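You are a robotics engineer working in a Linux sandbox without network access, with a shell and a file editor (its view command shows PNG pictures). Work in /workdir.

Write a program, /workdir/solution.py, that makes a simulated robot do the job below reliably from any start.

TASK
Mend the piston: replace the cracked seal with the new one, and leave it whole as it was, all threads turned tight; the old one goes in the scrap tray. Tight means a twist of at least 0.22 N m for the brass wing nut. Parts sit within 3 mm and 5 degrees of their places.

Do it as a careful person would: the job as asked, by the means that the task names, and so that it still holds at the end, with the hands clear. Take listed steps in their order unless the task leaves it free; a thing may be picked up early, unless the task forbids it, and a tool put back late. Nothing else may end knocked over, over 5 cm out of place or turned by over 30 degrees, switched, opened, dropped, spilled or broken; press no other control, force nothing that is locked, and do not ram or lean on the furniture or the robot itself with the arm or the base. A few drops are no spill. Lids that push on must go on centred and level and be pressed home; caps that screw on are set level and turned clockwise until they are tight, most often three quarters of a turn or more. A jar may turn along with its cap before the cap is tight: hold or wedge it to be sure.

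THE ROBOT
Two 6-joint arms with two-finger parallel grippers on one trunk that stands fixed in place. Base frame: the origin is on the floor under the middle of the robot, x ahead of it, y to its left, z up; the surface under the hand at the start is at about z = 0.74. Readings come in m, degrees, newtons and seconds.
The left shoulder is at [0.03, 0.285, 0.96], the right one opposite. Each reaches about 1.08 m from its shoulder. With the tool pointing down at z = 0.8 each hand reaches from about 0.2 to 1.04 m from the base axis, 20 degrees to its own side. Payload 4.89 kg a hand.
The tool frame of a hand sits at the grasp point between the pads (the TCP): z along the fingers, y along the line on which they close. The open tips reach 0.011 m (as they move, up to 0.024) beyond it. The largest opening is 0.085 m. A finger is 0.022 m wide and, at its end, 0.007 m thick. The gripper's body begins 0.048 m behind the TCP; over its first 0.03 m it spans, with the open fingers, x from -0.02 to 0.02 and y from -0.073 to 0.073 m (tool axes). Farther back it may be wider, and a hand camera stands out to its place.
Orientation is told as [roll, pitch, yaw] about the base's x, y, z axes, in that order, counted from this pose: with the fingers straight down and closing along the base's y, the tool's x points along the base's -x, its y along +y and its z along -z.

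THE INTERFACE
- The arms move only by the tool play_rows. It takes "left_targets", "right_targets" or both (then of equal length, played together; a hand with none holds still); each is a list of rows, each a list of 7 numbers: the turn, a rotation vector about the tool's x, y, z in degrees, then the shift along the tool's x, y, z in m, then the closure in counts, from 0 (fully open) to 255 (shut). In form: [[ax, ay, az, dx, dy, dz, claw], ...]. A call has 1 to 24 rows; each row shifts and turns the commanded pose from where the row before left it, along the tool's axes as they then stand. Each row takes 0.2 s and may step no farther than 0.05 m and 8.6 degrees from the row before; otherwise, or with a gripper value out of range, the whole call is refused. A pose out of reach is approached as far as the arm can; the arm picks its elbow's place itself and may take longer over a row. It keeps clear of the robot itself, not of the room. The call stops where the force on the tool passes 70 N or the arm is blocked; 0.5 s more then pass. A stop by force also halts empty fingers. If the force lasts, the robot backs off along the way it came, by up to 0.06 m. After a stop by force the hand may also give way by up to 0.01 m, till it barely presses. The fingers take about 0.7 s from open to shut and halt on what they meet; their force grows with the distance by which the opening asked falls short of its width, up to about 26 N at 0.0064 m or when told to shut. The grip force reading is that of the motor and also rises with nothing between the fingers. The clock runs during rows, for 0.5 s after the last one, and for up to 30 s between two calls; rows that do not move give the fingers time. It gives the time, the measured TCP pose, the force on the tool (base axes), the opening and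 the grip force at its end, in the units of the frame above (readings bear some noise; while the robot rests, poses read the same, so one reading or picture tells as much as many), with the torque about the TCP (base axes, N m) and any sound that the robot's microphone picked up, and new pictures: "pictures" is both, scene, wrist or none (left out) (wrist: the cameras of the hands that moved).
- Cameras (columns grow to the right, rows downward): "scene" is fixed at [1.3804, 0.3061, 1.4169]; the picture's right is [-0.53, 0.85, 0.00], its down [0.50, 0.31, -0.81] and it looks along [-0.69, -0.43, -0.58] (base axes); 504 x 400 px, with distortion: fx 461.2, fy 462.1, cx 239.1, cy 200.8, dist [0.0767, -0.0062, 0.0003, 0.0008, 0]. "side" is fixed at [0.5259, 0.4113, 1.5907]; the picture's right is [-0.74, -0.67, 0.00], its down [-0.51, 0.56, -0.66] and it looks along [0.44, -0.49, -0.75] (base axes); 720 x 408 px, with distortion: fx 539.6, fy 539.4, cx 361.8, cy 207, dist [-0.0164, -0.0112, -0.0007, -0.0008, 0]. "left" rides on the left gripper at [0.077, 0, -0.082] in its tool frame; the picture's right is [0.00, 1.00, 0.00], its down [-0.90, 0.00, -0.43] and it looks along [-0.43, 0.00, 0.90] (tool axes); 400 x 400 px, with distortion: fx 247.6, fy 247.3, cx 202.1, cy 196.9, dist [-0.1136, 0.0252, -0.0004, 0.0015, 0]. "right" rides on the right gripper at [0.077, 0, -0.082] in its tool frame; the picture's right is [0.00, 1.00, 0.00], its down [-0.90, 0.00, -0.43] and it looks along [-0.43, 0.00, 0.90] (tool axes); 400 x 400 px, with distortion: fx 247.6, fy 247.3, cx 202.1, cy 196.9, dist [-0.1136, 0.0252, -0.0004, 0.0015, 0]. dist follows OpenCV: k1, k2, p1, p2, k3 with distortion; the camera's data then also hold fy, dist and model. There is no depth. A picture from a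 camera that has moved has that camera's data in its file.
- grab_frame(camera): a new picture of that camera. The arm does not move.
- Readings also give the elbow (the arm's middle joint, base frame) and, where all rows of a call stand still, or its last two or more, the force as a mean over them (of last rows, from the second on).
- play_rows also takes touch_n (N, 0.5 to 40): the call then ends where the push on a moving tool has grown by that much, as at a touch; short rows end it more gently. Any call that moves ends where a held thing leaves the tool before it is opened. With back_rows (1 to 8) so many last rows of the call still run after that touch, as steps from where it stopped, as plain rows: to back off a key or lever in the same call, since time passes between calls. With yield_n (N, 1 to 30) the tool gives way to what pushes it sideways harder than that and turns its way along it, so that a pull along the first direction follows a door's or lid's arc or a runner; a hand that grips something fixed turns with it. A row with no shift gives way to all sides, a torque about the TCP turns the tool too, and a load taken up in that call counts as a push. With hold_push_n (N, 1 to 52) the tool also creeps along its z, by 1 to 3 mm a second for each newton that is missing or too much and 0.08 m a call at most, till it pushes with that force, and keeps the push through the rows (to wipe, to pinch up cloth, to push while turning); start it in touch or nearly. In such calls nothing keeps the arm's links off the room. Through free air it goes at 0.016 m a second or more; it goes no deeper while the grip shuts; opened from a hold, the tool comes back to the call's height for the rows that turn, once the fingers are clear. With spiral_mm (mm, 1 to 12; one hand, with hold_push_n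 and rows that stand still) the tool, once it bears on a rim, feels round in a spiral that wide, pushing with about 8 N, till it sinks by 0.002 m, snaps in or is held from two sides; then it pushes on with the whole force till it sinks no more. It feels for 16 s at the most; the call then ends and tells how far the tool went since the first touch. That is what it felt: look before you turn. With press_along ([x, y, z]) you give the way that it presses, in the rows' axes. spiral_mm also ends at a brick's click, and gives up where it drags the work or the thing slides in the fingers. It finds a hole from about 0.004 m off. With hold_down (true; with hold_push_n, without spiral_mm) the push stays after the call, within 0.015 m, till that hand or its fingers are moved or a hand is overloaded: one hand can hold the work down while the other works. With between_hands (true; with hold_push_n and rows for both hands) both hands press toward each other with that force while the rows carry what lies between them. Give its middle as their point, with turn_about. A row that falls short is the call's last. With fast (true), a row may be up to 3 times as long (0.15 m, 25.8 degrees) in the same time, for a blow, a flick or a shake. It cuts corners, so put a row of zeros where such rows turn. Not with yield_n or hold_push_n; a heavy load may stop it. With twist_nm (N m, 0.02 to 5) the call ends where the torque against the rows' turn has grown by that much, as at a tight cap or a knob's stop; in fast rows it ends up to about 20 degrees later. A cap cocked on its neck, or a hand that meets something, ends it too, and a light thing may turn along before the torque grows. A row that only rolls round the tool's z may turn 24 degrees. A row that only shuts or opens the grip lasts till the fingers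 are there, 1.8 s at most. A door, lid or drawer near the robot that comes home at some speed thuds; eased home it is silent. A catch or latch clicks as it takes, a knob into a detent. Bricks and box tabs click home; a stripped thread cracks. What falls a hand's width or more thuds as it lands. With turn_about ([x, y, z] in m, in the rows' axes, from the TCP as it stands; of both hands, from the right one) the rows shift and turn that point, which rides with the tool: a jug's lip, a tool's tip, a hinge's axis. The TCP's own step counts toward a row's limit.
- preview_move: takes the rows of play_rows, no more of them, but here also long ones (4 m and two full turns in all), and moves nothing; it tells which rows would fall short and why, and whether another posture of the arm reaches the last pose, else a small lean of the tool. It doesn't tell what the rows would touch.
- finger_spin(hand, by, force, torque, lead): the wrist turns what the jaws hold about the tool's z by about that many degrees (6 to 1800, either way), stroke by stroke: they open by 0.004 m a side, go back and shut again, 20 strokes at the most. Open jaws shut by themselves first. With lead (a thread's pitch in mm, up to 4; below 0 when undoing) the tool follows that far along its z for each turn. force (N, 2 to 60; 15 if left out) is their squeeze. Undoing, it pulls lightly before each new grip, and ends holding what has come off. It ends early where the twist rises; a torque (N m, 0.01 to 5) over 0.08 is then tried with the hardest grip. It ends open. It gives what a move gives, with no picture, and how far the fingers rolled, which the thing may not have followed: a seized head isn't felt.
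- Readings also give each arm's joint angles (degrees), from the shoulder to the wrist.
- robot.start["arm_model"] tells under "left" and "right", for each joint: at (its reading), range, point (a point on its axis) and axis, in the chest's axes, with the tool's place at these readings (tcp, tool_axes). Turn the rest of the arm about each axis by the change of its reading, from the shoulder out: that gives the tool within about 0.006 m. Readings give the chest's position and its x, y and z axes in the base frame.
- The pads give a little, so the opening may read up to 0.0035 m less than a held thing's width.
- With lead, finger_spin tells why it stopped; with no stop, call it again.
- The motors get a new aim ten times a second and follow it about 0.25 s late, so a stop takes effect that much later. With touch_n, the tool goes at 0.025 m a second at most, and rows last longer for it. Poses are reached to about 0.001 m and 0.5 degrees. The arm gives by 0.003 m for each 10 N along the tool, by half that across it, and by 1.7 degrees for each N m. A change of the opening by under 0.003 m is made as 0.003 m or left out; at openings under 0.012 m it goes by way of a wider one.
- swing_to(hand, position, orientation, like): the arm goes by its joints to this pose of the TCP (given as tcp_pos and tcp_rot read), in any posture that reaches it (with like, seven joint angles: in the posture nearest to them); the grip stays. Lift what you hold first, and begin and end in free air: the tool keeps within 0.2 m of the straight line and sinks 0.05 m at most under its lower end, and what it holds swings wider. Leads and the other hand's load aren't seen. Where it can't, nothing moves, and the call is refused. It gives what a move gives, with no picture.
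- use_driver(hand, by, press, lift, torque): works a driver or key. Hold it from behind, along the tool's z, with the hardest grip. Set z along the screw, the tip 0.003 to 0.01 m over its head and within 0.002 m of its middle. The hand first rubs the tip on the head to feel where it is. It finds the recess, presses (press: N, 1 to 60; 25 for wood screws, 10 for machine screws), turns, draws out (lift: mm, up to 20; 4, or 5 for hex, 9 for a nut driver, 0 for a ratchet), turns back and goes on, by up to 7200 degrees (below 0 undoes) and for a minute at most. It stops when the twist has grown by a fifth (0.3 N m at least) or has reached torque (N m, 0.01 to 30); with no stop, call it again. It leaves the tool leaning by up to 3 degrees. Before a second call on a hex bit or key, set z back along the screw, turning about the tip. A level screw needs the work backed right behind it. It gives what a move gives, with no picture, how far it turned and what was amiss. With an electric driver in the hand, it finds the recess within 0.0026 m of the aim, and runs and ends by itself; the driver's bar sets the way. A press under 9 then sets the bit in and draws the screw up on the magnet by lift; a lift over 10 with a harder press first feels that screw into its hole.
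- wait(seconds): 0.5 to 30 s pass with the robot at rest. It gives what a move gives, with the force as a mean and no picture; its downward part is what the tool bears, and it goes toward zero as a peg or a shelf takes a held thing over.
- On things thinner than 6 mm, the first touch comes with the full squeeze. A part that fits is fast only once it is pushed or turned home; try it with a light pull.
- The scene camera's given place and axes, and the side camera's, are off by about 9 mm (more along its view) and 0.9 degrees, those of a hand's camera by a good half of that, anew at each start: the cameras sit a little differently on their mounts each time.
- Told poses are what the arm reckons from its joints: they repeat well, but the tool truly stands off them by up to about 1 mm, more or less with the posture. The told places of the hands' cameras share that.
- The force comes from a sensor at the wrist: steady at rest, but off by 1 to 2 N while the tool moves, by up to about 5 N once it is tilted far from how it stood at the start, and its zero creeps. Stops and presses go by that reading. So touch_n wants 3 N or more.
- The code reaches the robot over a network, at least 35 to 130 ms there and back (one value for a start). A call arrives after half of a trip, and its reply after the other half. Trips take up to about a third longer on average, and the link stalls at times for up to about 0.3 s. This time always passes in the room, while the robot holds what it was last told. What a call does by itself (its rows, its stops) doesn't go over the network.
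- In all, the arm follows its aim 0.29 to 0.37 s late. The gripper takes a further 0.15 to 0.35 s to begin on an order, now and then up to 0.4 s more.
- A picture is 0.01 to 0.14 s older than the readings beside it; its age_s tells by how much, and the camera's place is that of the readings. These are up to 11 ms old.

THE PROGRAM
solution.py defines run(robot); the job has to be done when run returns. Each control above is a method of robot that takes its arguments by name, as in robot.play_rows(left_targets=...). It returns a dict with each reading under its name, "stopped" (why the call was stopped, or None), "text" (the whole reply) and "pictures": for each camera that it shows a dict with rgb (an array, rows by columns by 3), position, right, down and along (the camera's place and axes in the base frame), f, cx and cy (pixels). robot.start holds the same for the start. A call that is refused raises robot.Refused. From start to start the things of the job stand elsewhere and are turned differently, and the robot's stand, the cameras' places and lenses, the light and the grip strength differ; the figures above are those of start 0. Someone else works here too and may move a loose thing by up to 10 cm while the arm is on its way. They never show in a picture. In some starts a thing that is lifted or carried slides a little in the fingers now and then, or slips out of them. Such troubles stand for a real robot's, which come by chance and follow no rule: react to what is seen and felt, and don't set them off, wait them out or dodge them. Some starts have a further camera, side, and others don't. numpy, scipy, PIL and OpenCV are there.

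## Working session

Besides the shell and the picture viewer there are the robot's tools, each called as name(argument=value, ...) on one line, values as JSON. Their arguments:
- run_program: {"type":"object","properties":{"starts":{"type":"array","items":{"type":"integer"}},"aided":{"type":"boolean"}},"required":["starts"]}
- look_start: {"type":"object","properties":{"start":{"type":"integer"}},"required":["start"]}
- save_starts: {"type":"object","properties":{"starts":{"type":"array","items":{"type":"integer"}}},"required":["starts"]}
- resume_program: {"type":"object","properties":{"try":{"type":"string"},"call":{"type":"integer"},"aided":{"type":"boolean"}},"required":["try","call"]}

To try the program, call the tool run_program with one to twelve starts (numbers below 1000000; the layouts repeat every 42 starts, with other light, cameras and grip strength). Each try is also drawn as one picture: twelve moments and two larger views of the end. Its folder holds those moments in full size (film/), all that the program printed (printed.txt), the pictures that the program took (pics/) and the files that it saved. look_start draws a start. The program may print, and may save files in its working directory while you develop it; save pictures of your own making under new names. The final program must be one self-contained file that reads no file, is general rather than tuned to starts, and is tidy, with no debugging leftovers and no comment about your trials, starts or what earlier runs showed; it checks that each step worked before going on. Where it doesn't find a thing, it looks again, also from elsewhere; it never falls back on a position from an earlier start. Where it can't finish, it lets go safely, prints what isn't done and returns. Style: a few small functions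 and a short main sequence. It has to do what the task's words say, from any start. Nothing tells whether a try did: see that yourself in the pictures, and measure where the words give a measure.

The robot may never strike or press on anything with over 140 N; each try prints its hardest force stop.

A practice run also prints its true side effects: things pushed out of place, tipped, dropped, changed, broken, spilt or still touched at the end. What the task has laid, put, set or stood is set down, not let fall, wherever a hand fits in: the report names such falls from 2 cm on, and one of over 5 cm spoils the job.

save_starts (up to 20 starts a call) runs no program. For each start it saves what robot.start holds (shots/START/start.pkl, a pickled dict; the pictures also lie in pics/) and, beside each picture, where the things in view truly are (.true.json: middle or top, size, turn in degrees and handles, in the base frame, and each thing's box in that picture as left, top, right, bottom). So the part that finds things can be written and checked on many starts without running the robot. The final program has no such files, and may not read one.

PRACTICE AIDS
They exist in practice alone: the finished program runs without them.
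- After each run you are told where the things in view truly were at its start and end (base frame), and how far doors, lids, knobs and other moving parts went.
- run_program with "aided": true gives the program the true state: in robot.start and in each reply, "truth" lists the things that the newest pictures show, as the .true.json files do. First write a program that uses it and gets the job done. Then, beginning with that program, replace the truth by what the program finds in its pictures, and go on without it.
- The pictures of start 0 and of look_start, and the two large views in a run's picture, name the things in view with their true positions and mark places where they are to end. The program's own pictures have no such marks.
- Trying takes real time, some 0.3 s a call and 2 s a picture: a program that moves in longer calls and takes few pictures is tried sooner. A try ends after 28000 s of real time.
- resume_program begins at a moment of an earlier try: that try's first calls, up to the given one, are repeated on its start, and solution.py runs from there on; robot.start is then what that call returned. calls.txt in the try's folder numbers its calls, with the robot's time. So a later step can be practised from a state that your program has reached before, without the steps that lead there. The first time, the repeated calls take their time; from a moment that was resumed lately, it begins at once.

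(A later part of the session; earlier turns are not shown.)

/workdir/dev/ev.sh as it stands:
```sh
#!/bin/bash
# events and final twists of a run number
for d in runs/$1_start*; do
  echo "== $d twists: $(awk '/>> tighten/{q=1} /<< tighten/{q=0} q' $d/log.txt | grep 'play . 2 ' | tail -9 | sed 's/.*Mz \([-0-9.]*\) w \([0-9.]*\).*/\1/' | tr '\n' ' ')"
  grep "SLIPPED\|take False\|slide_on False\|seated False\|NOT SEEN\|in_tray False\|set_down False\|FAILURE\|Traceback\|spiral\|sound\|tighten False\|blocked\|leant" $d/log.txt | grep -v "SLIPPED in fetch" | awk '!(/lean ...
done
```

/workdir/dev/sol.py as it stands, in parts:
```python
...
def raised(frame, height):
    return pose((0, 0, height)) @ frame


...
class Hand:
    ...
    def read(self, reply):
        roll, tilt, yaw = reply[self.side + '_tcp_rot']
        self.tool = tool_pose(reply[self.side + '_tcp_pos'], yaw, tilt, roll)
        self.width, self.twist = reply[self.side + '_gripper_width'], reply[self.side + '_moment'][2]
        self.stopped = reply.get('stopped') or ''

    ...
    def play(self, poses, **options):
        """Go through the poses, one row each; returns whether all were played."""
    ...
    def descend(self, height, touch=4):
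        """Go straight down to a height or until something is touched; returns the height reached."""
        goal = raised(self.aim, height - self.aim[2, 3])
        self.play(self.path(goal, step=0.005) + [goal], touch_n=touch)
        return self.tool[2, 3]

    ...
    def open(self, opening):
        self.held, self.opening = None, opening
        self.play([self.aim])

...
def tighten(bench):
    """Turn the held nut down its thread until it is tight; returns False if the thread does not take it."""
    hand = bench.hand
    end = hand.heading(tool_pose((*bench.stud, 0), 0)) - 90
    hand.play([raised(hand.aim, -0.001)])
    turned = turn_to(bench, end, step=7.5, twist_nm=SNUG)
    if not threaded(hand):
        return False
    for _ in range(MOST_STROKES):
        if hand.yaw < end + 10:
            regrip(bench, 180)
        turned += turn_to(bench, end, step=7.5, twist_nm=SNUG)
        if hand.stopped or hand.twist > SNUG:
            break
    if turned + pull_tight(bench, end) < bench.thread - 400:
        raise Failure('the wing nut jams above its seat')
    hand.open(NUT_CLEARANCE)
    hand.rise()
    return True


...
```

```bash
cd /workdir && dev/ev.sh 028 150; for s in 028_start233 027_start246 026_start238 027_start237 028_start247 028_start234 028_start211 028_start214; do echo == $s; awk '/>> refit wing nut/{q=1} q' runs/$s/log.txt | awk '/>> slide_on/{q=1} q' | grep play | head -7 | cut -c1-150; done
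```

```text
== runs/028_start211 twists: 0.11 0.13 0.15 0.20 0.02 -0.01 0.01 0.19 0.51 
 301.9 c159      play l 3 {'hold_push_n': 5, 'spiral_mm': 5} [782.2 -59.4 845.4] [0.0 0.2] e [1.7 0.3 -44.9] F [0.3 -1.1 0.3] Mz -0.01 w 23.9 q4 40 th
== runs/028_start212 twists: 0.12 0.16 0.19 0.24 0.30 0.35 0.41 0.49 -0.02 
 202.4 c114      SLIPPED in set_down
 287.0 c157          << take False
 360.2 c193      play l 3 {'hold_push_n': 5, 'spiral_mm': 5} [781.7 41.0 859.6] [-0.0 -0.2] e [-0.1 0.1 -26.7] F [1.1 0.3 1.2] Mz 0.02 w 20.7 q4 57 th
== runs/028_start214 twists: 0.11 0.11 0.15 0.17 0.20 0.23 0.31 0.34 0.43 
== runs/028_start231 twists: -0.01 0.00 0.09 0.20 -0.02 -0.01 0.01 0.32 0.42 
 197.3 c108      SLIPPED in unscrew
 363.2 c187        SLIPPED in pick_up
 383.0 c197      SLIPPED in slide_on
 397.7 c206        SLIPPED in pick_up
 416.4 c215        SLIPPED in pick_up
== runs/028_start232 twists: 0.11 0.16 0.19 0.24 0.27 0.34 0.37 0.43 0.02 
 299.8 c154      play r 3 {'hold_push_n': 5, 'spiral_mm': 5} [828.5 -111.1 830.1] [0.0 -0.6] e [-1.6 -0.5 -58.1] F [1.7 1.0 0.9] Mz 0.03 w 53.6 q4 55 
 359.4 c183      play r 3 {'hold_push_n': 5, 'spiral_mm': 5} [828.5 -110.8 859.5] [0.1 -0.3] e [-1.5 -0.3 -26.6] F [1.2 1.0 0.3] Mz -0.01 w 20.8 q4 54
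== runs/028_start233 twists: 0.10 0.13 0.14 0.19 0.22 0.25 0.34 0.40 0.47 
 291.3 c148      play l 3 {'hold_push_n': 5, 'spiral_mm': 5} [779.2 -59.2 831.3] [-0.1 -0.6] e [-0.5 1.3 -58.2] F [0.5 -0.8 -0.1] Mz -0.02 w 53.6 q4 4
== runs/028_start234 twists: 0.11 0.11 0.14 0.19 0.21 0.26 0.33 0.38 0.45 
== runs/028_start235 twists: 0.10 0.11 0.15 0.18 0.00 -0.01 0.00 0.25 0.46 
 281.8 c148      play l 3 {'hold_push_n': 5, 'spiral_mm': 5} [779.6 39.6 830.1] [0.1 -0.7] e [-1.6 -0.3 -58.3] F [0.7 0.2 0.7] Mz 0.00 w 52.9 q4 60 th
 335.0 c176      SLIPPED in slide_on
 376.4 c199        SLIPPED in pick_up
== runs/028_start247 twists: 0.00 0.02 0.12 0.20 0.15 0.29 0.29 0.40 0.46 
== runs/028_start248 twists: 0.11 0.14 0.17 0.19 0.22 0.29 0.33 0.41 0.47 
== runs/028_start250 twists: 0.10 0.11 0.15 0.19 0.25 0.31 0.34 0.40 0.43 
== runs/028_start251 twists: 0.14 0.14 0.19 0.21 0.27 0.31 0.37 0.45 -0.02 
 287.6 c148      play l 3 {'hold_push_n': 5, 'spiral_mm': 5} [777.6 -60.4 830.6] [0.6 -0.3] e [-1.3 0.6 -58.1] F [0.0 -0.1 1.0] Mz 0.01 w 53.6 q4 43 t
== 028_start233
 370.4 c188      play l 7  [777.8 -60.3 894.9] [29.1 0.2] e [-1.0 0.5 0.3] F [-0.3 -0.9 -0.9] Mz 0.02 w 19.6 q4 38 
 371.8 c189      play l 4 {'touch_n': 4} [778.9 -60.6 884.7] [29.0 0.2] e [0.1 0.2 4.1] F [1.9 -1.6 -3.9] Mz 0.02 w 19.6 q4 38 stopped in row 4 (left 
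 372.8 c190        play l 1  [778.8 -60.4 885.3] [29.0 0.2] e [0.0 0.4 1.6] F [0.6 -0.5 -0.7] Mz 0.01 w 19.6 q4 38 
 377.6 c191        play l 20 {'twist_nm': 0.12} [780.3 -59.1 884.9] [-114.9 -0.3] e [0.8 0.8 1.8] F [6.4 -2.0 -1.3] Mz 0.03 w 19.6 q4 38 
 379.0 c192          play l 3  [780.3 -59.1 884.9] [-114.9 -0.3] e [0.8 0.8 -5.0] F [7.8 -2.8 -12.6] Mz -0.03 w 19.6 q4 38 
 379.9 c193          play l 1  [780.3 -59.1 884.9] [-114.9 -0.3] e [0.8 0.8 1.8] F [6.1 -1.9 -2.4] Mz -0.04 w 19.6 q4 38 
 381.9 c194        play l 1  [780.2 -59.1 884.7] [-115.0 -0.3] e [0.7 0.8 1.6] F [0.2 -0.1 -0.5] Mz -0.02 w 66.0 q4 38 
== 027_start246
 368.7 c186      play l 7  [780.2 -58.9 895.0] [17.1 -0.3] e [0.1 0.9 0.0] F [-0.7 -0.1 0.0] Mz -0.01 w 19.5 q4 37 
 370.2 c187      play l 4 {'touch_n': 4} [780.2 -59.9 885.0] [17.1 -0.2] e [0.1 -0.1 4.0] F [-0.8 1.4 -2.8] Mz -0.01 w 19.5 q4 38 stopped in row 4 (le
 371.2 c188        play l 1  [780.4 -60.0 886.2] [17.0 -0.3] e [0.3 -0.2 2.2] F [-0.7 0.3 -0.2] Mz -0.02 w 19.5 q4 38 
 376.0 c189        play l 18 {'twist_nm': 0.12} [780.0 -60.2 884.8] [-114.7 0.2] e [0.4 0.0 1.3] F [-0.3 0.2 0.1] Mz 0.03 w 19.5 q4 38 
 377.4 c190          play l 3  [780.0 -60.2 884.8] [-114.7 0.2] e [0.4 0.0 -5.0] F [-1.2 0.2 -18.8] Mz 0.01 w 19.5 q4 38 
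 378.4 c191          play l 1  [780.0 -60.2 884.8] [-114.7 0.2] e [0.4 0.0 1.3] F [-3.7 1.4 -9.6] Mz 0.01 w 19.5 q4 38 
 380.6 c192        play l 1  [779.6 -60.6 885.5] [-114.7 0.4] e [0.0 -0.4 2.0] F [-0.1 -0.5 0.0] Mz -0.02 w 65.9 q4 38 
== 026_start238
 465.7 c217      play r 7  [831.2 -60.9 893.3] [17.0 0.1] e [0.6 -1.1 -0.7] F [-0.2 -0.4 0.1] Mz 0.00 w 19.5 q4 43 
 466.8 c218      play r 2  [830.2 -58.7 894.2] [17.0 0.1] e [-0.4 1.1 0.2] F [0.8 -0.2 -0.4] Mz -0.02 w 19.5 q4 43 
 468.3 c219      play r 4 {'touch_n': 4} [831.1 -59.8 883.7] [17.0 0.0] e [0.5 0.0 3.7] F [0.6 -0.3 -4.2] Mz 0.01 w 19.5 q4 44 stopped in row 4 (right
 469.2 c220        play r 1  [831.2 -60.3 885.0] [17.0 0.0] e [0.6 -0.5 2.3] F [-0.9 1.1 -0.6] Mz 0.00 w 19.5 q4 43 
 472.9 c221        play r 13 {'twist_nm': 0.12} [830.2 -61.9 883.9] [-74.0 -0.5] e [-0.1 -1.6 1.6] F [-2.0 -3.1 -1.8] Mz 0.03 w 19.5 q4 44 
 474.2 c222          play r 3  [830.2 -61.9 883.9] [-74.1 -0.6] e [-0.1 -1.6 -5.0] F [0.4 -2.0 -12.1] Mz 0.03 w 19.5 q4 44 
 475.1 c223          play r 1  [830.2 -61.9 883.9] [-74.1 -0.5] e [-0.1 -1.6 1.6] F [-2.3 -0.8 -2.1] Mz 0.00 w 19.5 q4 44 
== 027_start237
 357.6 c193      play l 7  [781.7 39.6 894.0] [17.2 -0.2] e [0.5 -0.2 0.3] F [0.0 0.3 0.5] Mz 0.04 w 19.7 q4 55 
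 358.9 c194      play l 4 {'touch_n': 4} [781.4 40.5 883.9] [17.3 -0.1] e [0.2 0.7 4.2] F [-0.1 0.9 1.2] Mz 0.04 w 19.0 q4 56 stopped in row 4 (left h
 359.8 c195        play l 1  [781.4 40.6 883.9] [17.3 -0.1] e [0.2 0.8 1.0] F [0.0 1.0 3.2] Mz 0.03 w 19.0 q4 56 
 363.9 c196        play l 17 {'twist_nm': 0.12} [779.4 38.4 883.0] [-108.1 -0.1] e [-0.4 -0.0 0.6] F [-1.1 -2.2 2.8] Mz 0.06 w 19.0 q4 56 
 365.1 c197          play l 3  [779.5 38.4 883.0] [-108.0 -0.1] e [-0.3 -0.0 -5.0] F [-1.4 -1.2 -9.9] Mz 0.06 w 19.0 q4 55 
 366.0 c198          play l 1  [779.5 38.4 883.1] [-108.0 -0.1] e [-0.3 -0.0 0.7] F [-3.7 -0.1 0.8] Mz 0.07 w 18.7 q4 55 
 367.9 c199        play l 1  [779.7 38.4 883.3] [-107.9 -0.1] e [-0.1 -0.0 0.9] F [0.5 0.8 0.4] Mz 0.02 w 66.3 q4 55 
== 028_start247
 354.1 c183      play l 7  [780.6 -59.6 894.0] [29.1 -0.4] e [-0.2 0.2 -0.0] F [0.0 0.3 -0.6] Mz 0.03 w 19.4 q4 37 
 355.5 c184      play l 4 {'touch_n': 4} [781.0 -59.3 883.9] [29.1 -0.3] e [0.3 0.5 3.9] F [0.3 0.1 0.9] Mz 0.03 w 19.4 q4 38 stopped in row 4 (left h
 356.5 c185        play l 1  [781.0 -59.3 883.8] [29.1 -0.3] e [0.3 0.5 0.9] F [0.3 -0.2 2.7] Mz 0.03 w 19.4 q4 38 
 361.3 c186        play l 20 {'twist_nm': 0.12} [779.2 -61.1 883.1] [-114.8 0.1] e [-0.5 -0.1 0.8] F [-2.3 -0.5 2.9] Mz 0.05 w 19.4 q4 38 
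 362.7 c187          play l 3  [779.2 -61.1 883.1] [-114.9 0.1] e [-0.6 -0.1 -5.0] F [-1.2 -2.4 -8.9] Mz 0.01 w 19.4 q4 38 
 363.7 c188          play l 1  [779.2 -61.1 883.1] [-114.9 0.1] e [-0.6 -0.1 0.8] F [-2.6 -1.4 1.7] Mz 0.00 w 19.4 q4 38 
 365.5 c189        play l 1  [779.9 -60.8 882.4] [-114.9 0.1] e [0.1 0.2 0.1] F [0.2 0.2 0.1] Mz 0.00 w 66.2 q4 38 
== 028_start234
 347.3 c184      play l 6  [780.9 -9.2 894.6] [28.6 -0.1] e [0.1 -0.2 0.2] F [-0.3 0.5 0.3] Mz 0.03 w 19.7 q4 48 
 348.8 c185      play l 4 {'touch_n': 4} [781.3 -9.2 884.4] [28.6 -0.1] e [0.5 -0.1 4.0] F [0.5 0.3 1.4] Mz 0.00 w 19.7 q4 48 stopped in row 4 (left h
 349.7 c186        play l 1  [781.3 -9.2 884.4] [28.6 -0.1] e [0.5 -0.1 1.0] F [0.0 0.7 3.7] Mz 0.00 w 19.7 q4 48 
 355.4 c187        play l 19 {'twist_nm': 0.12} [779.7 -10.9 883.5] [-112.1 -0.2] e [0.3 -0.3 0.7] F [0.1 0.5 3.7] Mz 0.04 w 19.7 q4 48 
 356.8 c188          play l 3  [779.7 -10.9 883.5] [-112.1 -0.2] e [0.2 -0.3 -5.0] F [-0.1 0.4 -12.5] Mz -0.03 w 19.7 q4 48 
 357.7 c189          play l 1  [779.7 -10.9 883.5] [-112.0 -0.2] e [0.2 -0.3 0.7] F [-1.7 1.1 0.4] Mz -0.03 w 19.7 q4 48 
 359.4 c190        play l 1  [779.5 -11.0 882.5] [-112.1 -0.2] e [0.0 -0.4 -0.3] F [-0.1 0.6 0.8] Mz 0.00 w 66.0 q4 48 
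== 028_start211
 348.2 c185      play l 7  [781.3 -59.0 893.7] [28.8 -0.1] e [0.9 0.5 -0.4] F [0.2 -0.3 -0.5] Mz -0.01 w 19.6 q4 37 
 349.6 c186      play l 4 {'touch_n': 4} [780.9 -59.6 884.0] [28.8 0.0] e [0.6 -0.1 3.9] F [0.4 -0.5 0.5] Mz -0.02 w 19.6 q4 38 stopped in row 4 (left
 350.5 c187        play l 1  [780.9 -59.6 884.0] [28.8 0.0] e [0.6 -0.1 1.0] F [0.0 -0.5 2.9] Mz -0.02 w 19.6 q4 38 
 355.9 c188        play l 20 {'twist_nm': 0.12} [779.9 -60.8 883.3] [-115.2 -0.3] e [-0.0 -0.8 0.9] F [-2.2 -2.6 3.2] Mz 0.02 w 19.6 q4 38 
 357.1 c189          play l 3  [779.9 -60.8 883.3] [-115.2 -0.3] e [-0.0 -0.8 -5.0] F [-0.7 -3.8 -6.9] Mz 0.01 w 19.6 q4 38 
 358.0 c190          play l 1  [779.9 -60.8 883.3] [-115.3 -0.4] e [-0.0 -0.8 0.9] F [-2.3 -2.9 3.4] Mz 0.01 w 19.6 q4 38 
 360.0 c191        play l 1  [779.9 -60.8 883.2] [-115.3 -0.3] e [-0.0 -0.8 0.8] F [0.3 -0.3 -0.1] Mz -0.02 w 66.3 q4 38 
== 028_start214
 354.2 c183      play l 6  [780.9 -8.9 893.9] [29.3 -0.2] e [0.5 0.4 -0.3] F [0.5 -0.4 0.2] Mz 0.03 w 19.5 q4 48 
 355.7 c184      play l 4 {'touch_n': 4} [780.9 -9.2 884.2] [29.3 -0.2] e [0.5 0.1 4.0] F [1.1 -0.7 1.4] Mz 0.04 w 19.5 q4 48 stopped in row 4 (left h
 356.7 c185        play l 1  [780.9 -9.2 884.2] [29.3 -0.2] e [0.5 0.1 1.0] F [0.5 -0.3 3.1] Mz 0.03 w 19.5 q4 48 
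 361.3 c186        play l 19 {'twist_nm': 0.12} [779.4 -11.1 883.4] [-111.4 -0.3] e [0.2 -0.5 0.8] F [-2.0 -1.3 3.7] Mz 0.04 w 19.5 q4 49 
 362.7 c187          play l 3  [779.4 -11.0 883.4] [-111.4 -0.3] e [0.2 -0.4 -5.0] F [-0.7 -2.5 -7.8] Mz 0.01 w 19.5 q4 49 
 363.6 c188          play l 1  [779.4 -11.0 883.4] [-111.4 -0.3] e [0.2 -0.4 0.8] F [-2.8 -1.8 2.8] Mz 0.00 w 19.5 q4 49 
 365.4 c189        play l 1  [780.5 -10.4 882.7] [-111.4 -0.0] e [1.3 0.2 0.1] F [0.1 -0.4 0.8] Mz 0.01 w 66.3 q4 49 
```

```bash
cd /workdir && python3 - <<'E'
s=open('dev/sol.py').read()
s=s.replace('''    hand.play([raised(hand.aim, -0.001)])
    turned = turn_to''','''    hand.descend(hand.aim[2, 3] - 0.004)
    hand.play([raised(hand.aim, -0.001)])  # a light push starts the thread
    turned = turn_to''')
open('dev/sol.py','w').write(s)
E
cat dev/sol.py dev/wrap.py > solution.py
```

```text
(no output)
```

run_program(starts=[1000,1001,1002,1003,1004,1005,1006,1007,1008,1009,1010,1011], aided=false)

```text
start 1000: the program ran to its end; ended at 562 s after 307 calls; force stops 0; side effects: none; picture: runs/029_start1000/film.png
truly, at the start (base frame, m): new seal middle [0.707, 0.051, 0.749], turned 49.0 degrees; brass follower middle [0.78, -0.06, 0.82], turned 180.0 degrees; steel spacer middle [0.78, -0.06, 0.842], turned 180.0 degrees; brass wing nut middle [0.78, -0.06, 0.862], turned 180.0 degrees; cracked seal middle [0.78, -0.06, 0.811], turned 180.0 degrees; scrap top [0.96, -0.04, 0.744], turned 180.0 degrees; piston leaflet middle [0.671, -0.234, 0.873], turned -173.0 degrees
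truly, at the end (base frame, m): new seal middle [0.78, -0.06, 0.811], turned 49.0 degrees; brass follower middle [0.779, -0.06, 0.82], turned 180.0 degrees; steel spacer middle [0.78, -0.06, 0.842], turned -180.0 degrees; brass wing nut middle [0.78, -0.06, 0.862], turned 179.0 degrees; cracked seal middle [0.959, -0.039, 0.753], turned 165.0 degrees; scrap top [0.96, -0.039, 0.744], turned 180.0 degrees; piston leaflet middle [0.671, -0.234, 0.873], turned -173.0 degrees
The piston is mended.

start 1001: the program ran to its end; ended at 568 s after 304 calls; force stops 0; side effects: none; picture: runs/029_start1001/film.png
truly, at the start (base frame, m): new seal middle [0.608, 0.024, 0.749], turned -122.0 degrees; brass follower middle [0.78, 0.04, 0.82], turned 180.0 degrees; steel spacer middle [0.78, 0.04, 0.842], turned 180.0 degrees; brass wing nut middle [0.78, 0.04, 0.862], turned 180.0 degrees; cracked seal middle [0.78, 0.04, 0.811], turned 180.0 degrees; scrap top [0.96, 0.06, 0.744], turned 180.0 degrees; piston leaflet middle [0.815, -0.251, 0.873], turned -159.0 degrees
truly, at the end (base frame, m): new seal middle [0.78, 0.04, 0.811], turned -122.0 degrees; brass follower middle [0.779, 0.04, 0.82], turned 180.0 degrees; steel spacer middle [0.78, 0.039, 0.842], turned 179.0 degrees; brass wing nut middle [0.78, 0.04, 0.862], turned -179.0 degrees; cracked seal middle [0.959, 0.059, 0.753], turned 180.0 degrees; scrap top [0.96, 0.06, 0.744], turned 180.0 degrees
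The piston is mended.

start 1002: the program ran to its end; ended at 588 s after 309 calls; force stops 0; side effects: none; picture: runs/029_start1002/film.png
truly, at the start (base frame, m): new seal middle [0.625, -0.033, 0.749], turned 112.0 degrees; brass follower middle [0.78, -0.06, 0.82], turned 180.0 degrees; steel spacer middle [0.78, -0.06, 0.842], turned 180.0 degrees; brass wing nut middle [0.78, -0.06, 0.862], turned 180.0 degrees; cracked seal middle [0.78, -0.06, 0.811], turned 180.0 degrees; scrap top [0.96, -0.04, 0.744], turned 180.0 degrees; piston leaflet middle [0.762, -0.313, 0.873], turned -175.0 degrees
truly, at the end (base frame, m): new seal middle [0.78, -0.06, 0.811], turned 113.0 degrees; brass follower middle [0.78, -0.06, 0.82], turned 176.0 degrees; steel spacer middle [0.78, -0.06, 0.842], turned 180.0 degrees; brass wing nut middle [0.78, -0.06, 0.862], turned 180.0 degrees; cracked seal middle [0.959, -0.04, 0.753], turned 165.0 degrees; scrap top [0.96, -0.04, 0.744], turned 180.0 degrees
The piston is mended.

start 1003: the program ran to its end; ended at 598 s after 310 calls; force stops 0; side effects: none; picture: runs/029_start1003/film.png
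truly, at the start (base frame, m): new seal middle [0.712, 0.033, 0.749], turned 82.0 degrees; brass follower middle [0.78, -0.06, 0.82], turned 180.0 degrees; steel spacer middle [0.78, -0.06, 0.842], turned 180.0 degrees; brass wing nut middle [0.78, -0.06, 0.862], turned 180.0 degrees; cracked seal middle [0.78, -0.06, 0.811], turned 180.0 degrees; scrap top [0.96, -0.04, 0.744], turned 180.0 degrees; piston leaflet middle [0.758, -0.334, 0.873], turned -171.0 degrees
truly, at the end (base frame, m): new seal middle [0.78, -0.06, 0.811], turned 81.0 degrees; brass follower middle [0.78, -0.06, 0.82], turned 180.0 degrees; steel spacer middle [0.779, -0.06, 0.842], turned 179.0 degrees; brass wing nut middle [0.78, -0.06, 0.862], turned -179.0 degrees; cracked seal middle [0.959, -0.04, 0.753], turned 165.0 degrees; scrap top [0.96, -0.04, 0.744], turned 180.0 degrees
The piston is mended.

start 1004: the program ran to its end; ended at 597 s after 309 calls; force stops 0; side effects: none; picture: runs/029_start1004/film.png
truly, at the start (base frame, m): new seal middle [0.568, 0.027, 0.749], turned 54.0 degrees; brass follower middle [0.78, 0.04, 0.82], turned 180.0 degrees; steel spacer middle [0.78, 0.04, 0.842], turned 180.0 degrees; brass wing nut middle [0.78, 0.04, 0.862], turned 180.0 degrees; cracked seal middle [0.78, 0.04, 0.811], turned 180.0 degrees; scrap top [0.96, 0.06, 0.744], turned 180.0 degrees
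truly, at the end (base frame, m): new seal middle [0.779, 0.04, 0.811], turned 55.0 degrees; brass follower middle [0.78, 0.04, 0.82], turned 180.0 degrees; steel spacer middle [0.781, 0.04, 0.842], turned 180.0 degrees; brass wing nut middle [0.78, 0.04, 0.862], turned -177.0 degrees; cracked seal middle [0.959, 0.061, 0.753], turned -180.0 degrees; scrap top [0.96, 0.06, 0.744], turned 180.0 degrees
The piston is mended.

start 1005: the program ran to its end; ended at 623 s after 312 calls; force stops 0; side effects: none; picture: runs/029_start1005/film.png
truly, at the start (base frame, m): new seal middle [0.634, -0.073, 0.749], turned 37.0 degrees; brass follower middle [0.78, -0.11, 0.82], turned 180.0 degrees; steel spacer middle [0.78, -0.11, 0.842], turned 180.0 degrees; brass wing nut middle [0.78, -0.11, 0.862], turned 180.0 degrees; cracked seal middle [0.78, -0.11, 0.811], turned 180.0 degrees; scrap top [0.96, -0.09, 0.744], turned 180.0 degrees; piston leaflet middle [0.718, -0.317, 0.873], turned -171.0 degrees
truly, at the end (base frame, m): new seal middle [0.779, -0.11, 0.811], turned 125.0 degrees; brass follower middle [0.779, -0.11, 0.82], turned 180.0 degrees; steel spacer middle [0.781, -0.11, 0.842], turned 180.0 degrees; brass wing nut middle [0.78, -0.11, 0.862], turned -179.0 degrees; cracked seal middle [0.973, -0.088, 0.753], turned 165.0 degrees; scrap top [0.96, -0.089, 0.744], turned -180.0 degrees; piston leaflet middle [0.718, -0.317, 0.873], turned -171.0 degrees
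The piston is mended.

start 1006: the program ran to its end; ended at 719 s after 422 calls; force stops 0; side effects: none; picture: runs/029_start1006/film.png
truly, at the start (base frame, m): new seal middle [0.837, -0.056, 0.749], turned 108.0 degrees; brass follower middle [0.78, 0.04, 0.82], turned 180.0 degrees; steel spacer middle [0.78, 0.04, 0.842], turned 180.0 degrees; brass wing nut middle [0.78, 0.04, 0.862], turned 180.0 degrees; cracked seal middle [0.78, 0.04, 0.811], turned 180.0 degrees; scrap top [0.96, 0.06, 0.744], turned 180.0 degrees
truly, at the end (base frame, m): new seal middle [0.78, 0.039, 0.811], turned 108.0 degrees; brass follower middle [0.779, 0.04, 0.82], turned 179.0 degrees; steel spacer middle [0.779, 0.04, 0.842], turned 173.0 degrees; brass wing nut middle [0.78, 0.04, 0.862], turned 179.0 degrees; cracked seal middle [0.959, 0.059, 0.753], turned 180.0 degrees; scrap top [0.96, 0.06, 0.744], turned 180.0 degrees
The piston is mended.

start 1007: the program ran to its end; ended at 565 s after 310 calls; force stops 0; side effects: none; picture: runs/029_start1007/film.png
truly, at the start (base frame, m): new seal middle [0.593, 0.005, 0.749], turned 109.0 degrees; brass follower middle [0.78, -0.06, 0.82], turned 180.0 degrees; steel spacer middle [0.78, -0.06, 0.842], turned 180.0 degrees; brass wing nut middle [0.78, -0.06, 0.862], turned 180.0 degrees; cracked seal middle [0.78, -0.06, 0.811], turned 180.0 degrees; scrap top [0.96, -0.04, 0.744], turned 180.0 degrees
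truly, at the end (base frame, m): new seal middle [0.78, -0.061, 0.811], turned 108.0 degrees; brass follower middle [0.78, -0.061, 0.82], turned 180.0 degrees; steel spacer middle [0.78, -0.061, 0.842], turned 180.0 degrees; brass wing nut middle [0.78, -0.06, 0.862], turned -180.0 degrees; cracked seal middle [0.959, -0.04, 0.753], turned 165.0 degrees; scrap top [0.96, -0.04, 0.744], turned 180.0 degrees
The piston is mended.

start 1008: the program ran to its end; ended at 646 s after 353 calls; force stops 0; side effects: none; picture: runs/029_start1008/film.png
truly, at the start (base frame, m): new seal middle [0.693, -0.081, 0.749], turned -89.0 degrees; brass follower middle [0.83, -0.11, 0.82], turned 180.0 degrees; steel spacer middle [0.83, -0.11, 0.842], turned 180.0 degrees; brass wing nut middle [0.83, -0.11, 0.862], turned 180.0 degrees; cracked seal middle [0.83, -0.11, 0.811], turned 180.0 degrees; scrap top [1.01, -0.09, 0.744], turned 180.0 degrees; piston leaflet middle [0.883, -0.316, 0.873], turned 164.0 degrees
truly, at the end (base frame, m): new seal middle [0.83, -0.11, 0.811], turned -89.0 degrees; brass follower middle [0.829, -0.11, 0.82], turned -171.0 degrees; steel spacer middle [0.83, -0.11, 0.842], turned 179.0 degrees; brass wing nut middle [0.83, -0.11, 0.862], turned 178.0 degrees; cracked seal middle [0.996, -0.09, 0.753], turned -180.0 degrees; scrap top [1.01, -0.09, 0.744], turned 180.0 degrees
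The piston is mended.

start 1009: the program ran to its end; ended at 622 s after 333 calls; force stops 0; side effects: none; picture: runs/029_start1009/film.png
truly, at the start (base frame, m): new seal middle [0.612, -0.125, 0.749], turned -14.0 degrees; brass follower middle [0.78, -0.06, 0.82], turned 180.0 degrees; steel spacer middle [0.78, -0.06, 0.842], turned 180.0 degrees; brass wing nut middle [0.78, -0.06, 0.862], turned 180.0 degrees; cracked seal middle [0.78, -0.06, 0.811], turned 180.0 degrees; scrap top [0.96, -0.04, 0.744], turned 180.0 degrees; piston leaflet middle [0.901, -0.342, 0.873], turned 168.0 degrees
truly, at the end (base frame, m): new seal middle [0.78, -0.06, 0.811], turned -14.0 degrees; brass follower middle [0.78, -0.06, 0.82], turned 179.0 degrees; steel spacer middle [0.779, -0.061, 0.842], turned 162.0 degrees; brass wing nut middle [0.78, -0.06, 0.862], turned 179.0 degrees; cracked seal middle [0.96, -0.039, 0.753], turned 165.0 degrees; scrap top [0.96, -0.04, 0.744], turned 180.0 degrees
The piston is mended.

start 1010: the program ran to its end; ended at 559 s after 306 calls; force stops 0; side effects: none; picture: runs/029_start1010/film.png
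truly, at the start (base frame, m): new seal middle [0.636, 0.022, 0.749], turned -148.0 degrees; brass follower middle [0.78, 0.04, 0.82], turned -180.0 degrees; steel spacer middle [0.78, 0.04, 0.842], turned -180.0 degrees; brass wing nut middle [0.78, 0.04, 0.862], turned -180.0 degrees; cracked seal middle [0.78, 0.04, 0.811], turned 180.0 degrees; scrap top [0.96, 0.06, 0.744], turned 180.0 degrees
truly, at the end (base frame, m): new seal middle [0.78, 0.04, 0.811], turned -148.0 degrees; brass follower middle [0.779, 0.04, 0.82], turned 180.0 degrees; steel spacer middle [0.78, 0.039, 0.842], turned 178.0 degrees; brass wing nut middle [0.78, 0.04, 0.862], turned -179.0 degrees; cracked seal middle [0.96, 0.06, 0.753], turned -180.0 degrees; scrap top [0.96, 0.06, 0.744], turned 180.0 degrees
The piston is mended.

start 1011: the program ran to its end; ended at 612 s after 311 calls; force stops 0; side effects: none; picture: runs/029_start1011/film.png
truly, at the start (base frame, m): new seal middle [0.748, -0.13, 0.749], turned 2.0 degrees; brass follower middle [0.83, -0.06, 0.82], turned -180.0 degrees; steel spacer middle [0.83, -0.06, 0.842], turned -180.0 degrees; brass wing nut middle [0.83, -0.06, 0.862], turned -180.0 degrees; cracked seal middle [0.83, -0.06, 0.811], turned 180.0 degrees; scrap top [1.01, -0.04, 0.744], turned 180.0 degrees
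truly, at the end (base frame, m): new seal middle [0.83, -0.06, 0.811], turned 2.0 degrees; brass follower middle [0.829, -0.06, 0.82], turned 180.0 degrees; steel spacer middle [0.829, -0.06, 0.842], turned 180.0 degrees; brass wing nut middle [0.83, -0.06, 0.862], turned -179.0 degrees; cracked seal middle [0.995, -0.039, 0.753], turned 57.0 degrees; scrap top [1.01, -0.04, 0.744], turned 180.0 degrees
The piston is mended.
```

```bash
cd /workdir && dev/ev.sh 029 110 | grep -v spiral; grep -v "look\|play" runs/029_start1006/log.txt | cut -c1-120 | sed -n '1,200p' | awk '!(/threaded/ && n++>3)' | head -150
```

```text
== runs/029_start1000 twists: 0.09 0.12 0.16 0.20 -0.01 0.00 -0.01 0.27 0.50 
== runs/029_start1001 twists: 0.08 0.13 0.14 0.18 0.24 0.26 0.22 0.40 0.46 
== runs/029_start1002 twists: 0.08 0.11 -0.04 0.13 0.21 0.29 0.36 0.39 0.51 
== runs/029_start1003 twists: 0.13 0.15 0.19 0.22 0.24 0.33 0.37 0.45 -0.02 
== runs/029_start1004 twists: 0.11 0.13 0.15 0.18 0.19 0.25 0.29 0.34 0.42 
== runs/029_start1005 twists: 0.09 0.11 0.16 0.21 0.21 0.26 0.36 0.39 0.45 
 278.9 c147      SLIPPED in slide_on
== runs/029_start1006 twists: 0.10 0.11 0.15 0.18 0.24 0.30 0.36 0.41 0.49 
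== runs/029_start1007 twists: 0.08 0.11 0.13 0.16 0.21 0.20 0.30 0.37 0.44 
== runs/029_start1008 twists: 0.12 0.15 0.20 0.21 0.03 0.00 0.10 0.40 0.49 
 246.8 c131      SLIPPED in set_down
== runs/029_start1009 twists: 0.11 0.15 0.15 0.21 0.26 0.29 0.33 0.39 0.46 
== runs/029_start1010 twists: 0.10 0.13 0.14 0.18 0.25 0.30 0.35 0.39 0.46 
== runs/029_start1011 twists: 0.14 0.17 0.24 0.24 0.30 0.36 0.34 0.54 0.00 
   0.0 c0  >> survey
  10.1 c5    SPOT leaflet 0.98 [844.9 -260.4 872.5] tilt 0 yaw 13 None
  10.1 c5    >> calibrate_hand
  29.3 c14      CAL [780.4 39.0] mount [-4.2 3.4 3.8] []
  29.3 c14    SPOT leaflet 0.98 [844.6 -263.4 872.5] tilt 0 yaw 13 None
  29.3 c14    SPOT scrap tray 0.96 [958.2 58.5 754.0] tilt 0 yaw 0 None
  29.3 c14    SPOT new seal 0.91 [836.2 -56.7 749.0] tilt 0 yaw 0 None
  29.3 c14    WINGS 0 edge [0.25 -0.44] [1.20 0.26]
  29.3 c14  >> remove wing nut
  29.3 c14    >> unscrew
  29.3 c14      >> take wing nut
  41.2 c17        << take True
  42.8 c18      >> threaded
  45.1 c20        << threaded True
  54.5 c25      >> threaded
  56.8 c27        << threaded True
 187.7 c104    >> set_down
 198.7 c108      << set_down True
 198.7 c108  >> remove spacer
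 198.7 c108    >> take spacer
 206.2 c111      << take True
 207.6 c112    >> set_down
 217.4 c116      << set_down True
 217.4 c116  >> remove follower
 217.4 c116    >> take follower
 224.7 c119      << take True
 226.2 c120    >> set_down
 235.6 c124      << set_down True
 235.6 c124  >> scrap cracked seal
 237.6 c126    SPOT scrap tray 0.98 [959.1 59.1 754.0] tilt 0 yaw -0 None
 237.6 c126    >> take cracked seal
 245.6 c129      << take True
 247.3 c130    >> set_down
 256.4 c134      << set_down True
 256.4 c134    >> in_tray cracked seal
 258.4 c136      SPOT cracked seal 0.88 [958.3 58.6 753.0] tilt 0 yaw 0 None
 258.4 c136      SPOT scrap tray 0.98 [959.9 59.1 754.0] tilt 0 yaw 180 None
 258.4 c136      << in_tray True
 258.4 c136  >> refit new seal
 258.4 c136    >> fetch new seal
 258.4 c136      >> pick_up new seal
 261.7 c138        SPOT new seal 0.96 [837.0 -57.1 749.0] tilt 0 yaw 0 None
 261.7 c138        >> take new seal
 270.0 c141          << take True
 272.4 c142      >> set_down
 282.5 c146        << set_down True
 282.5 c146      >> pick_up new seal
 285.3 c149        SPOT new seal 0.96 [599.9 -49.8 749.0] tilt 0 yaw 0 None
 285.3 c149        >> take new seal
 292.3 c152          << take True
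 294.6 c153    >> slide_on
 304.2 c157      << slide_on True
 304.2 c157    >> seated new seal
 311.7 c160      << seated True
 311.7 c160  >> refit follower
 311.7 c160    >> fetch follower
 311.7 c160      >> pick_up follower
 314.0 c162        SPOT follower 0.90 [781.0 157.4 754.0] tilt 0 yaw 0 None
 314.0 c162        >> take follower
 320.7 c165          << take True
 322.9 c166    >> slide_on
 331.5 c170      << slide_on True
 331.5 c170    >> seated follower
 338.0 c173      << seated True
 338.0 c173  >> refit spacer
 338.0 c173    >> fetch spacer
 338.0 c173      >> pick_up spacer
 340.7 c175        SPOT spacer 0.90 [630.3 38.4 748.0] tilt 0 yaw 0 None
 340.7 c175        >> take spacer
 347.4 c178          << take True
 349.8 c179    >> slide_on
 363.6 c185      << slide_on True
 363.6 c185    >> seated spacer
 369.1 c188      << seated True
 369.1 c188  >> refit wing nut
 369.1 c188    >> fetch wing nut
 369.1 c188      >> pick_up wing nut
 371.5 c190        SPOT wing nut 0.71 [719.7 -81.3 752.2] tilt 0 yaw -175 None
 371.5 c190        >> take wing nut
 378.4 c193          << take True
 380.8 c194    >> slide_on
 384.3 c196      >> tighten
 713.1 c419        << tighten True
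 713.1 c419      << slide_on True
 713.1 c419  >> clear_away
```

```bash
cd /workdir && awk '/>> tighten/{q=1} q' runs/029_start1006/log.txt | grep play | cut -c1-200 | awk '/twist_nm/ || (NR>60 && NR%8==0) || NR<8'; for d in runs/02[6-9]_*; do echo -n "$(awk '/>> tighten/{q=1} /<< tighten/{q=0} q' $d/log.txt | grep -c play) "; done
```

```text
 385.5 c197        play l 2 {'touch_n': 4} [780.7 39.8 884.2] [28.9 -0.1] e [-0.1 0.6 4.0] F [-0.2 0.1 0.8] Mz 0.01 w 19.5 q4 56 stopped in row 2 (left hand): the force on the tool changed by as much 
 386.4 c198        play l 1  [780.7 39.8 884.2] [28.9 -0.1] e [-0.1 0.6 1.0] F [-0.6 0.3 2.7] Mz 0.00 w 19.5 q4 56 
 391.0 c199        play l 19 {'twist_nm': 0.12} [780.1 38.7 883.5] [-108.7 0.0] e [-0.1 0.1 0.9] F [-0.8 0.7 2.9] Mz 0.04 w 19.5 q4 56 
 392.4 c200          play l 3  [780.1 38.7 883.5] [-108.6 -0.1] e [-0.1 0.1 -5.0] F [-0.5 0.3 -13.3] Mz -0.03 w 19.5 q4 56 
 393.4 c201          play l 1  [780.1 38.7 883.5] [-108.6 0.0] e [-0.1 0.1 0.9] F [-3.4 1.3 -2.6] Mz -0.02 w 19.5 q4 56 
 394.9 c202        play l 1  [780.2 39.3 882.9] [-108.6 -0.0] e [0.0 0.7 0.3] F [-0.4 0.3 0.1] Mz 0.00 w 66.6 q4 56 
 396.1 c203        play l 2  [780.1 39.3 882.8] [-108.6 -0.0] e [-0.3 0.3 0.2] F [-0.6 0.3 0.3] Mz -0.01 w 66.6 q4 56 
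 407.1 c206        play l 24 {'twist_nm': 0.12} [780.2 39.3 881.3] [-108.4 0.1] e [-0.3 0.3 -0.5] F [-0.3 0.4 0.0] Mz 0.03 w 19.5 q4 56 
 419.4 c211        play l 24 {'twist_nm': 0.12} [780.0 39.6 881.2] [-108.5 -0.2] e [-0.5 0.6 0.2] F [-0.5 0.3 -0.2] Mz 0.03 w 19.5 q4 56 
 432.6 c216        play l 24 {'twist_nm': 0.12} [780.3 39.1 880.3] [-108.7 0.0] e [-0.0 0.1 0.1] F [-0.9 0.1 -0.7] Mz 0.04 w 19.5 q4 56 
 445.6 c221        play l 24 {'twist_nm': 0.12} [780.0 39.3 879.5] [-108.6 -0.1] e [-0.3 0.2 0.1] F [-0.3 0.6 0.0] Mz 0.03 w 19.5 q4 56 
 458.3 c226        play l 24 {'twist_nm': 0.12} [780.3 39.6 878.3] [-108.4 -0.1] e [-0.2 0.6 -0.3] F [-0.4 0.2 0.0] Mz 0.03 w 19.5 q4 56 
 470.6 c231        play l 24 {'twist_nm': 0.12} [780.2 38.8 877.4] [-108.4 0.0] e [-0.1 -0.2 -0.4] F [-0.7 0.8 -0.2] Mz 0.01 w 19.5 q4 56 
 483.4 c236        play l 24 {'twist_nm': 0.12} [780.3 39.1 877.0] [-108.7 -0.1] e [-0.1 0.1 -0.0] F [-0.3 0.0 0.1] Mz 0.02 w 19.5 q4 56 
 496.0 c241        play l 24 {'twist_nm': 0.12} [780.1 39.4 876.6] [-108.4 -0.1] e [-0.3 0.4 0.4] F [-0.1 0.1 -0.1] Mz 0.03 w 19.5 q4 56 
 508.3 c246        play l 24 {'twist_nm': 0.12} [780.3 39.2 875.1] [-108.5 0.0] e [-0.1 0.2 -0.3] F [-0.5 -0.1 0.6] Mz 0.01 w 19.5 q4 56 
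 522.0 c251        play l 24 {'twist_nm': 0.12} [780.1 38.9 874.3] [-108.7 0.0] e [-0.3 -0.1 -0.3] F [-2.8 -0.9 -0.2] Mz 0.02 w 19.5 q4 56 
 533.0 c256        play l 24 {'twist_nm': 0.12} [780.5 39.3 874.3] [-9.6 0.0] e [0.1 0.3 0.5] F [-0.3 0.5 -0.1] Mz -0.08 w 19.5 q4 56 stopped in row 12 (left hand): the torque grew by the amount asked
 537.5 c260        play l 1  [780.5 39.2 874.3] [-15.0 0.0] e [-0.0 -0.1 0.0] F [-0.4 -0.2 -0.2] Mz -0.01 w 29.4 q4 56 
 546.1 c268        play l 1  [780.5 39.0 874.3] [-27.0 0.0] e [-0.0 -0.3 0.0] F [-0.8 -0.1 0.0] Mz -0.01 w 29.4 q4 56 
 554.8 c276        play l 1  [780.4 38.9 874.3] [-39.2 0.0] e [-0.1 -0.4 0.0] F [-0.7 0.2 -0.3] Mz -0.01 w 29.4 q4 56 
 563.4 c284        play l 1  [780.4 38.8 874.3] [-50.9 0.0] e [-0.1 -0.5 0.0] F [-0.5 -0.3 0.0] Mz -0.02 w 29.4 q4 56 
 572.2 c292        play l 1  [780.3 39.2 874.2] [-62.9 0.0] e [-0.2 -0.1 -0.1] F [-0.4 0.2 -0.3] Mz 0.03 w 30.1 q4 56 
 580.8 c300        play l 1  [780.3 39.2 874.2] [-75.0 0.0] e [-0.2 -0.1 -0.1] F [-0.5 -0.3 0.2] Mz 0.02 w 30.1 q4 56 
 589.4 c308        play l 1  [780.3 39.1 874.1] [-86.9 0.1] e [-0.2 -0.2 -0.2] F [-1.0 -0.2 -0.1] Mz 0.03 w 30.1 q4 56 
 598.2 c316        play l 1  [780.3 39.1 874.1] [-99.2 0.1] e [-0.2 -0.2 -0.2] F [-0.6 0.0 0.0] Mz 0.02 w 30.1 q4 56 
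 606.8 c324        play l 1  [780.2 39.1 874.0] [-111.0 0.1] e [-0.3 -0.2 -0.3] F [-0.4 0.1 0.1] Mz 0.02 w 30.1 q4 56 
 615.5 c332        play l 1  [780.2 39.1 874.0] [-123.2 0.1] e [-0.3 -0.2 -0.3] F [-0.5 -0.3 0.0] Mz 0.04 w 30.1 q4 56 
 624.2 c340        play l 1  [780.2 39.1 873.9] [-135.1 0.1] e [-0.3 -0.2 -0.4] F [-0.2 0.2 -0.4] Mz 0.03 w 30.1 q4 56 
 635.5 c348        play l 1  [780.0 38.8 873.9] [48.8 0.0] e [-0.4 -0.2 -0.4] F [-0.5 0.0 -0.5] Mz -0.02 w 29.4 q4 56 
 644.1 c356        play l 1  [780.2 38.8 873.9] [37.0 -0.0] e [-0.2 -0.2 -0.4] F [-0.2 0.3 -0.4] Mz 0.02 w 30.1 q4 56 
 652.7 c364        play l 1  [780.1 38.8 873.8] [25.2 0.0] e [-0.3 -0.2 -0.5] F [-0.2 -0.1 -0.1] Mz 0.01 w 30.1 q4 56 
 661.5 c372        play l 1  [780.0 38.8 874.0] [13.1 -0.0] e [-0.4 -0.2 -0.3] F [-0.6 0.3 0.0] Mz 0.03 w 30.1 q4 56 
 670.1 c380        play l 1  [779.9 39.0 874.1] [1.1 -0.0] e [-0.5 0.0 -0.2] F [-0.1 0.0 -0.4] Mz 0.02 w 30.1 q4 56 
 678.7 c388        play l 1  [779.8 39.0 874.0] [-10.8 0.0] e [-0.6 0.0 -0.3] F [-0.5 0.5 -0.1] Mz 0.05 w 30.1 q4 56 
 687.3 c396        play l 1  [779.7 39.1 874.0] [-23.0 0.0] e [-0.7 0.1 -0.3] F [-0.9 0.3 -0.3] Mz 0.08 w 30.4 q4 56 
 696.0 c404        play l 1  [779.8 39.2 873.9] [-34.5 0.1] e [-0.6 0.2 -0.4] F [-3.4 3.0 0.3] Mz 0.21 w 30.7 q4 56 
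 704.7 c412        play l 1  [779.9 39.3 873.9] [-46.1 0.2] e [-0.5 0.3 -0.4] F [-3.1 2.5 -1.8] Mz 0.46 w 31.7 q4 56 
 714.1 c420    play l 1  [780.1 38.9 915.1] [-53.2 0.1] e [-0.3 -0.1 0.1] F [-1.0 -0.1 -0.6] Mz -0.04 w 65.9 q4 53 
105 119 103 121 101 121 113 117 123 117 124 105 117 119 101 103 115 131 117 117 119 117 117 120 119 103 118 117 117 120 115 117 117 119 117 101 120 116 118 118 116 104 223 120 146 144 118 102 
```

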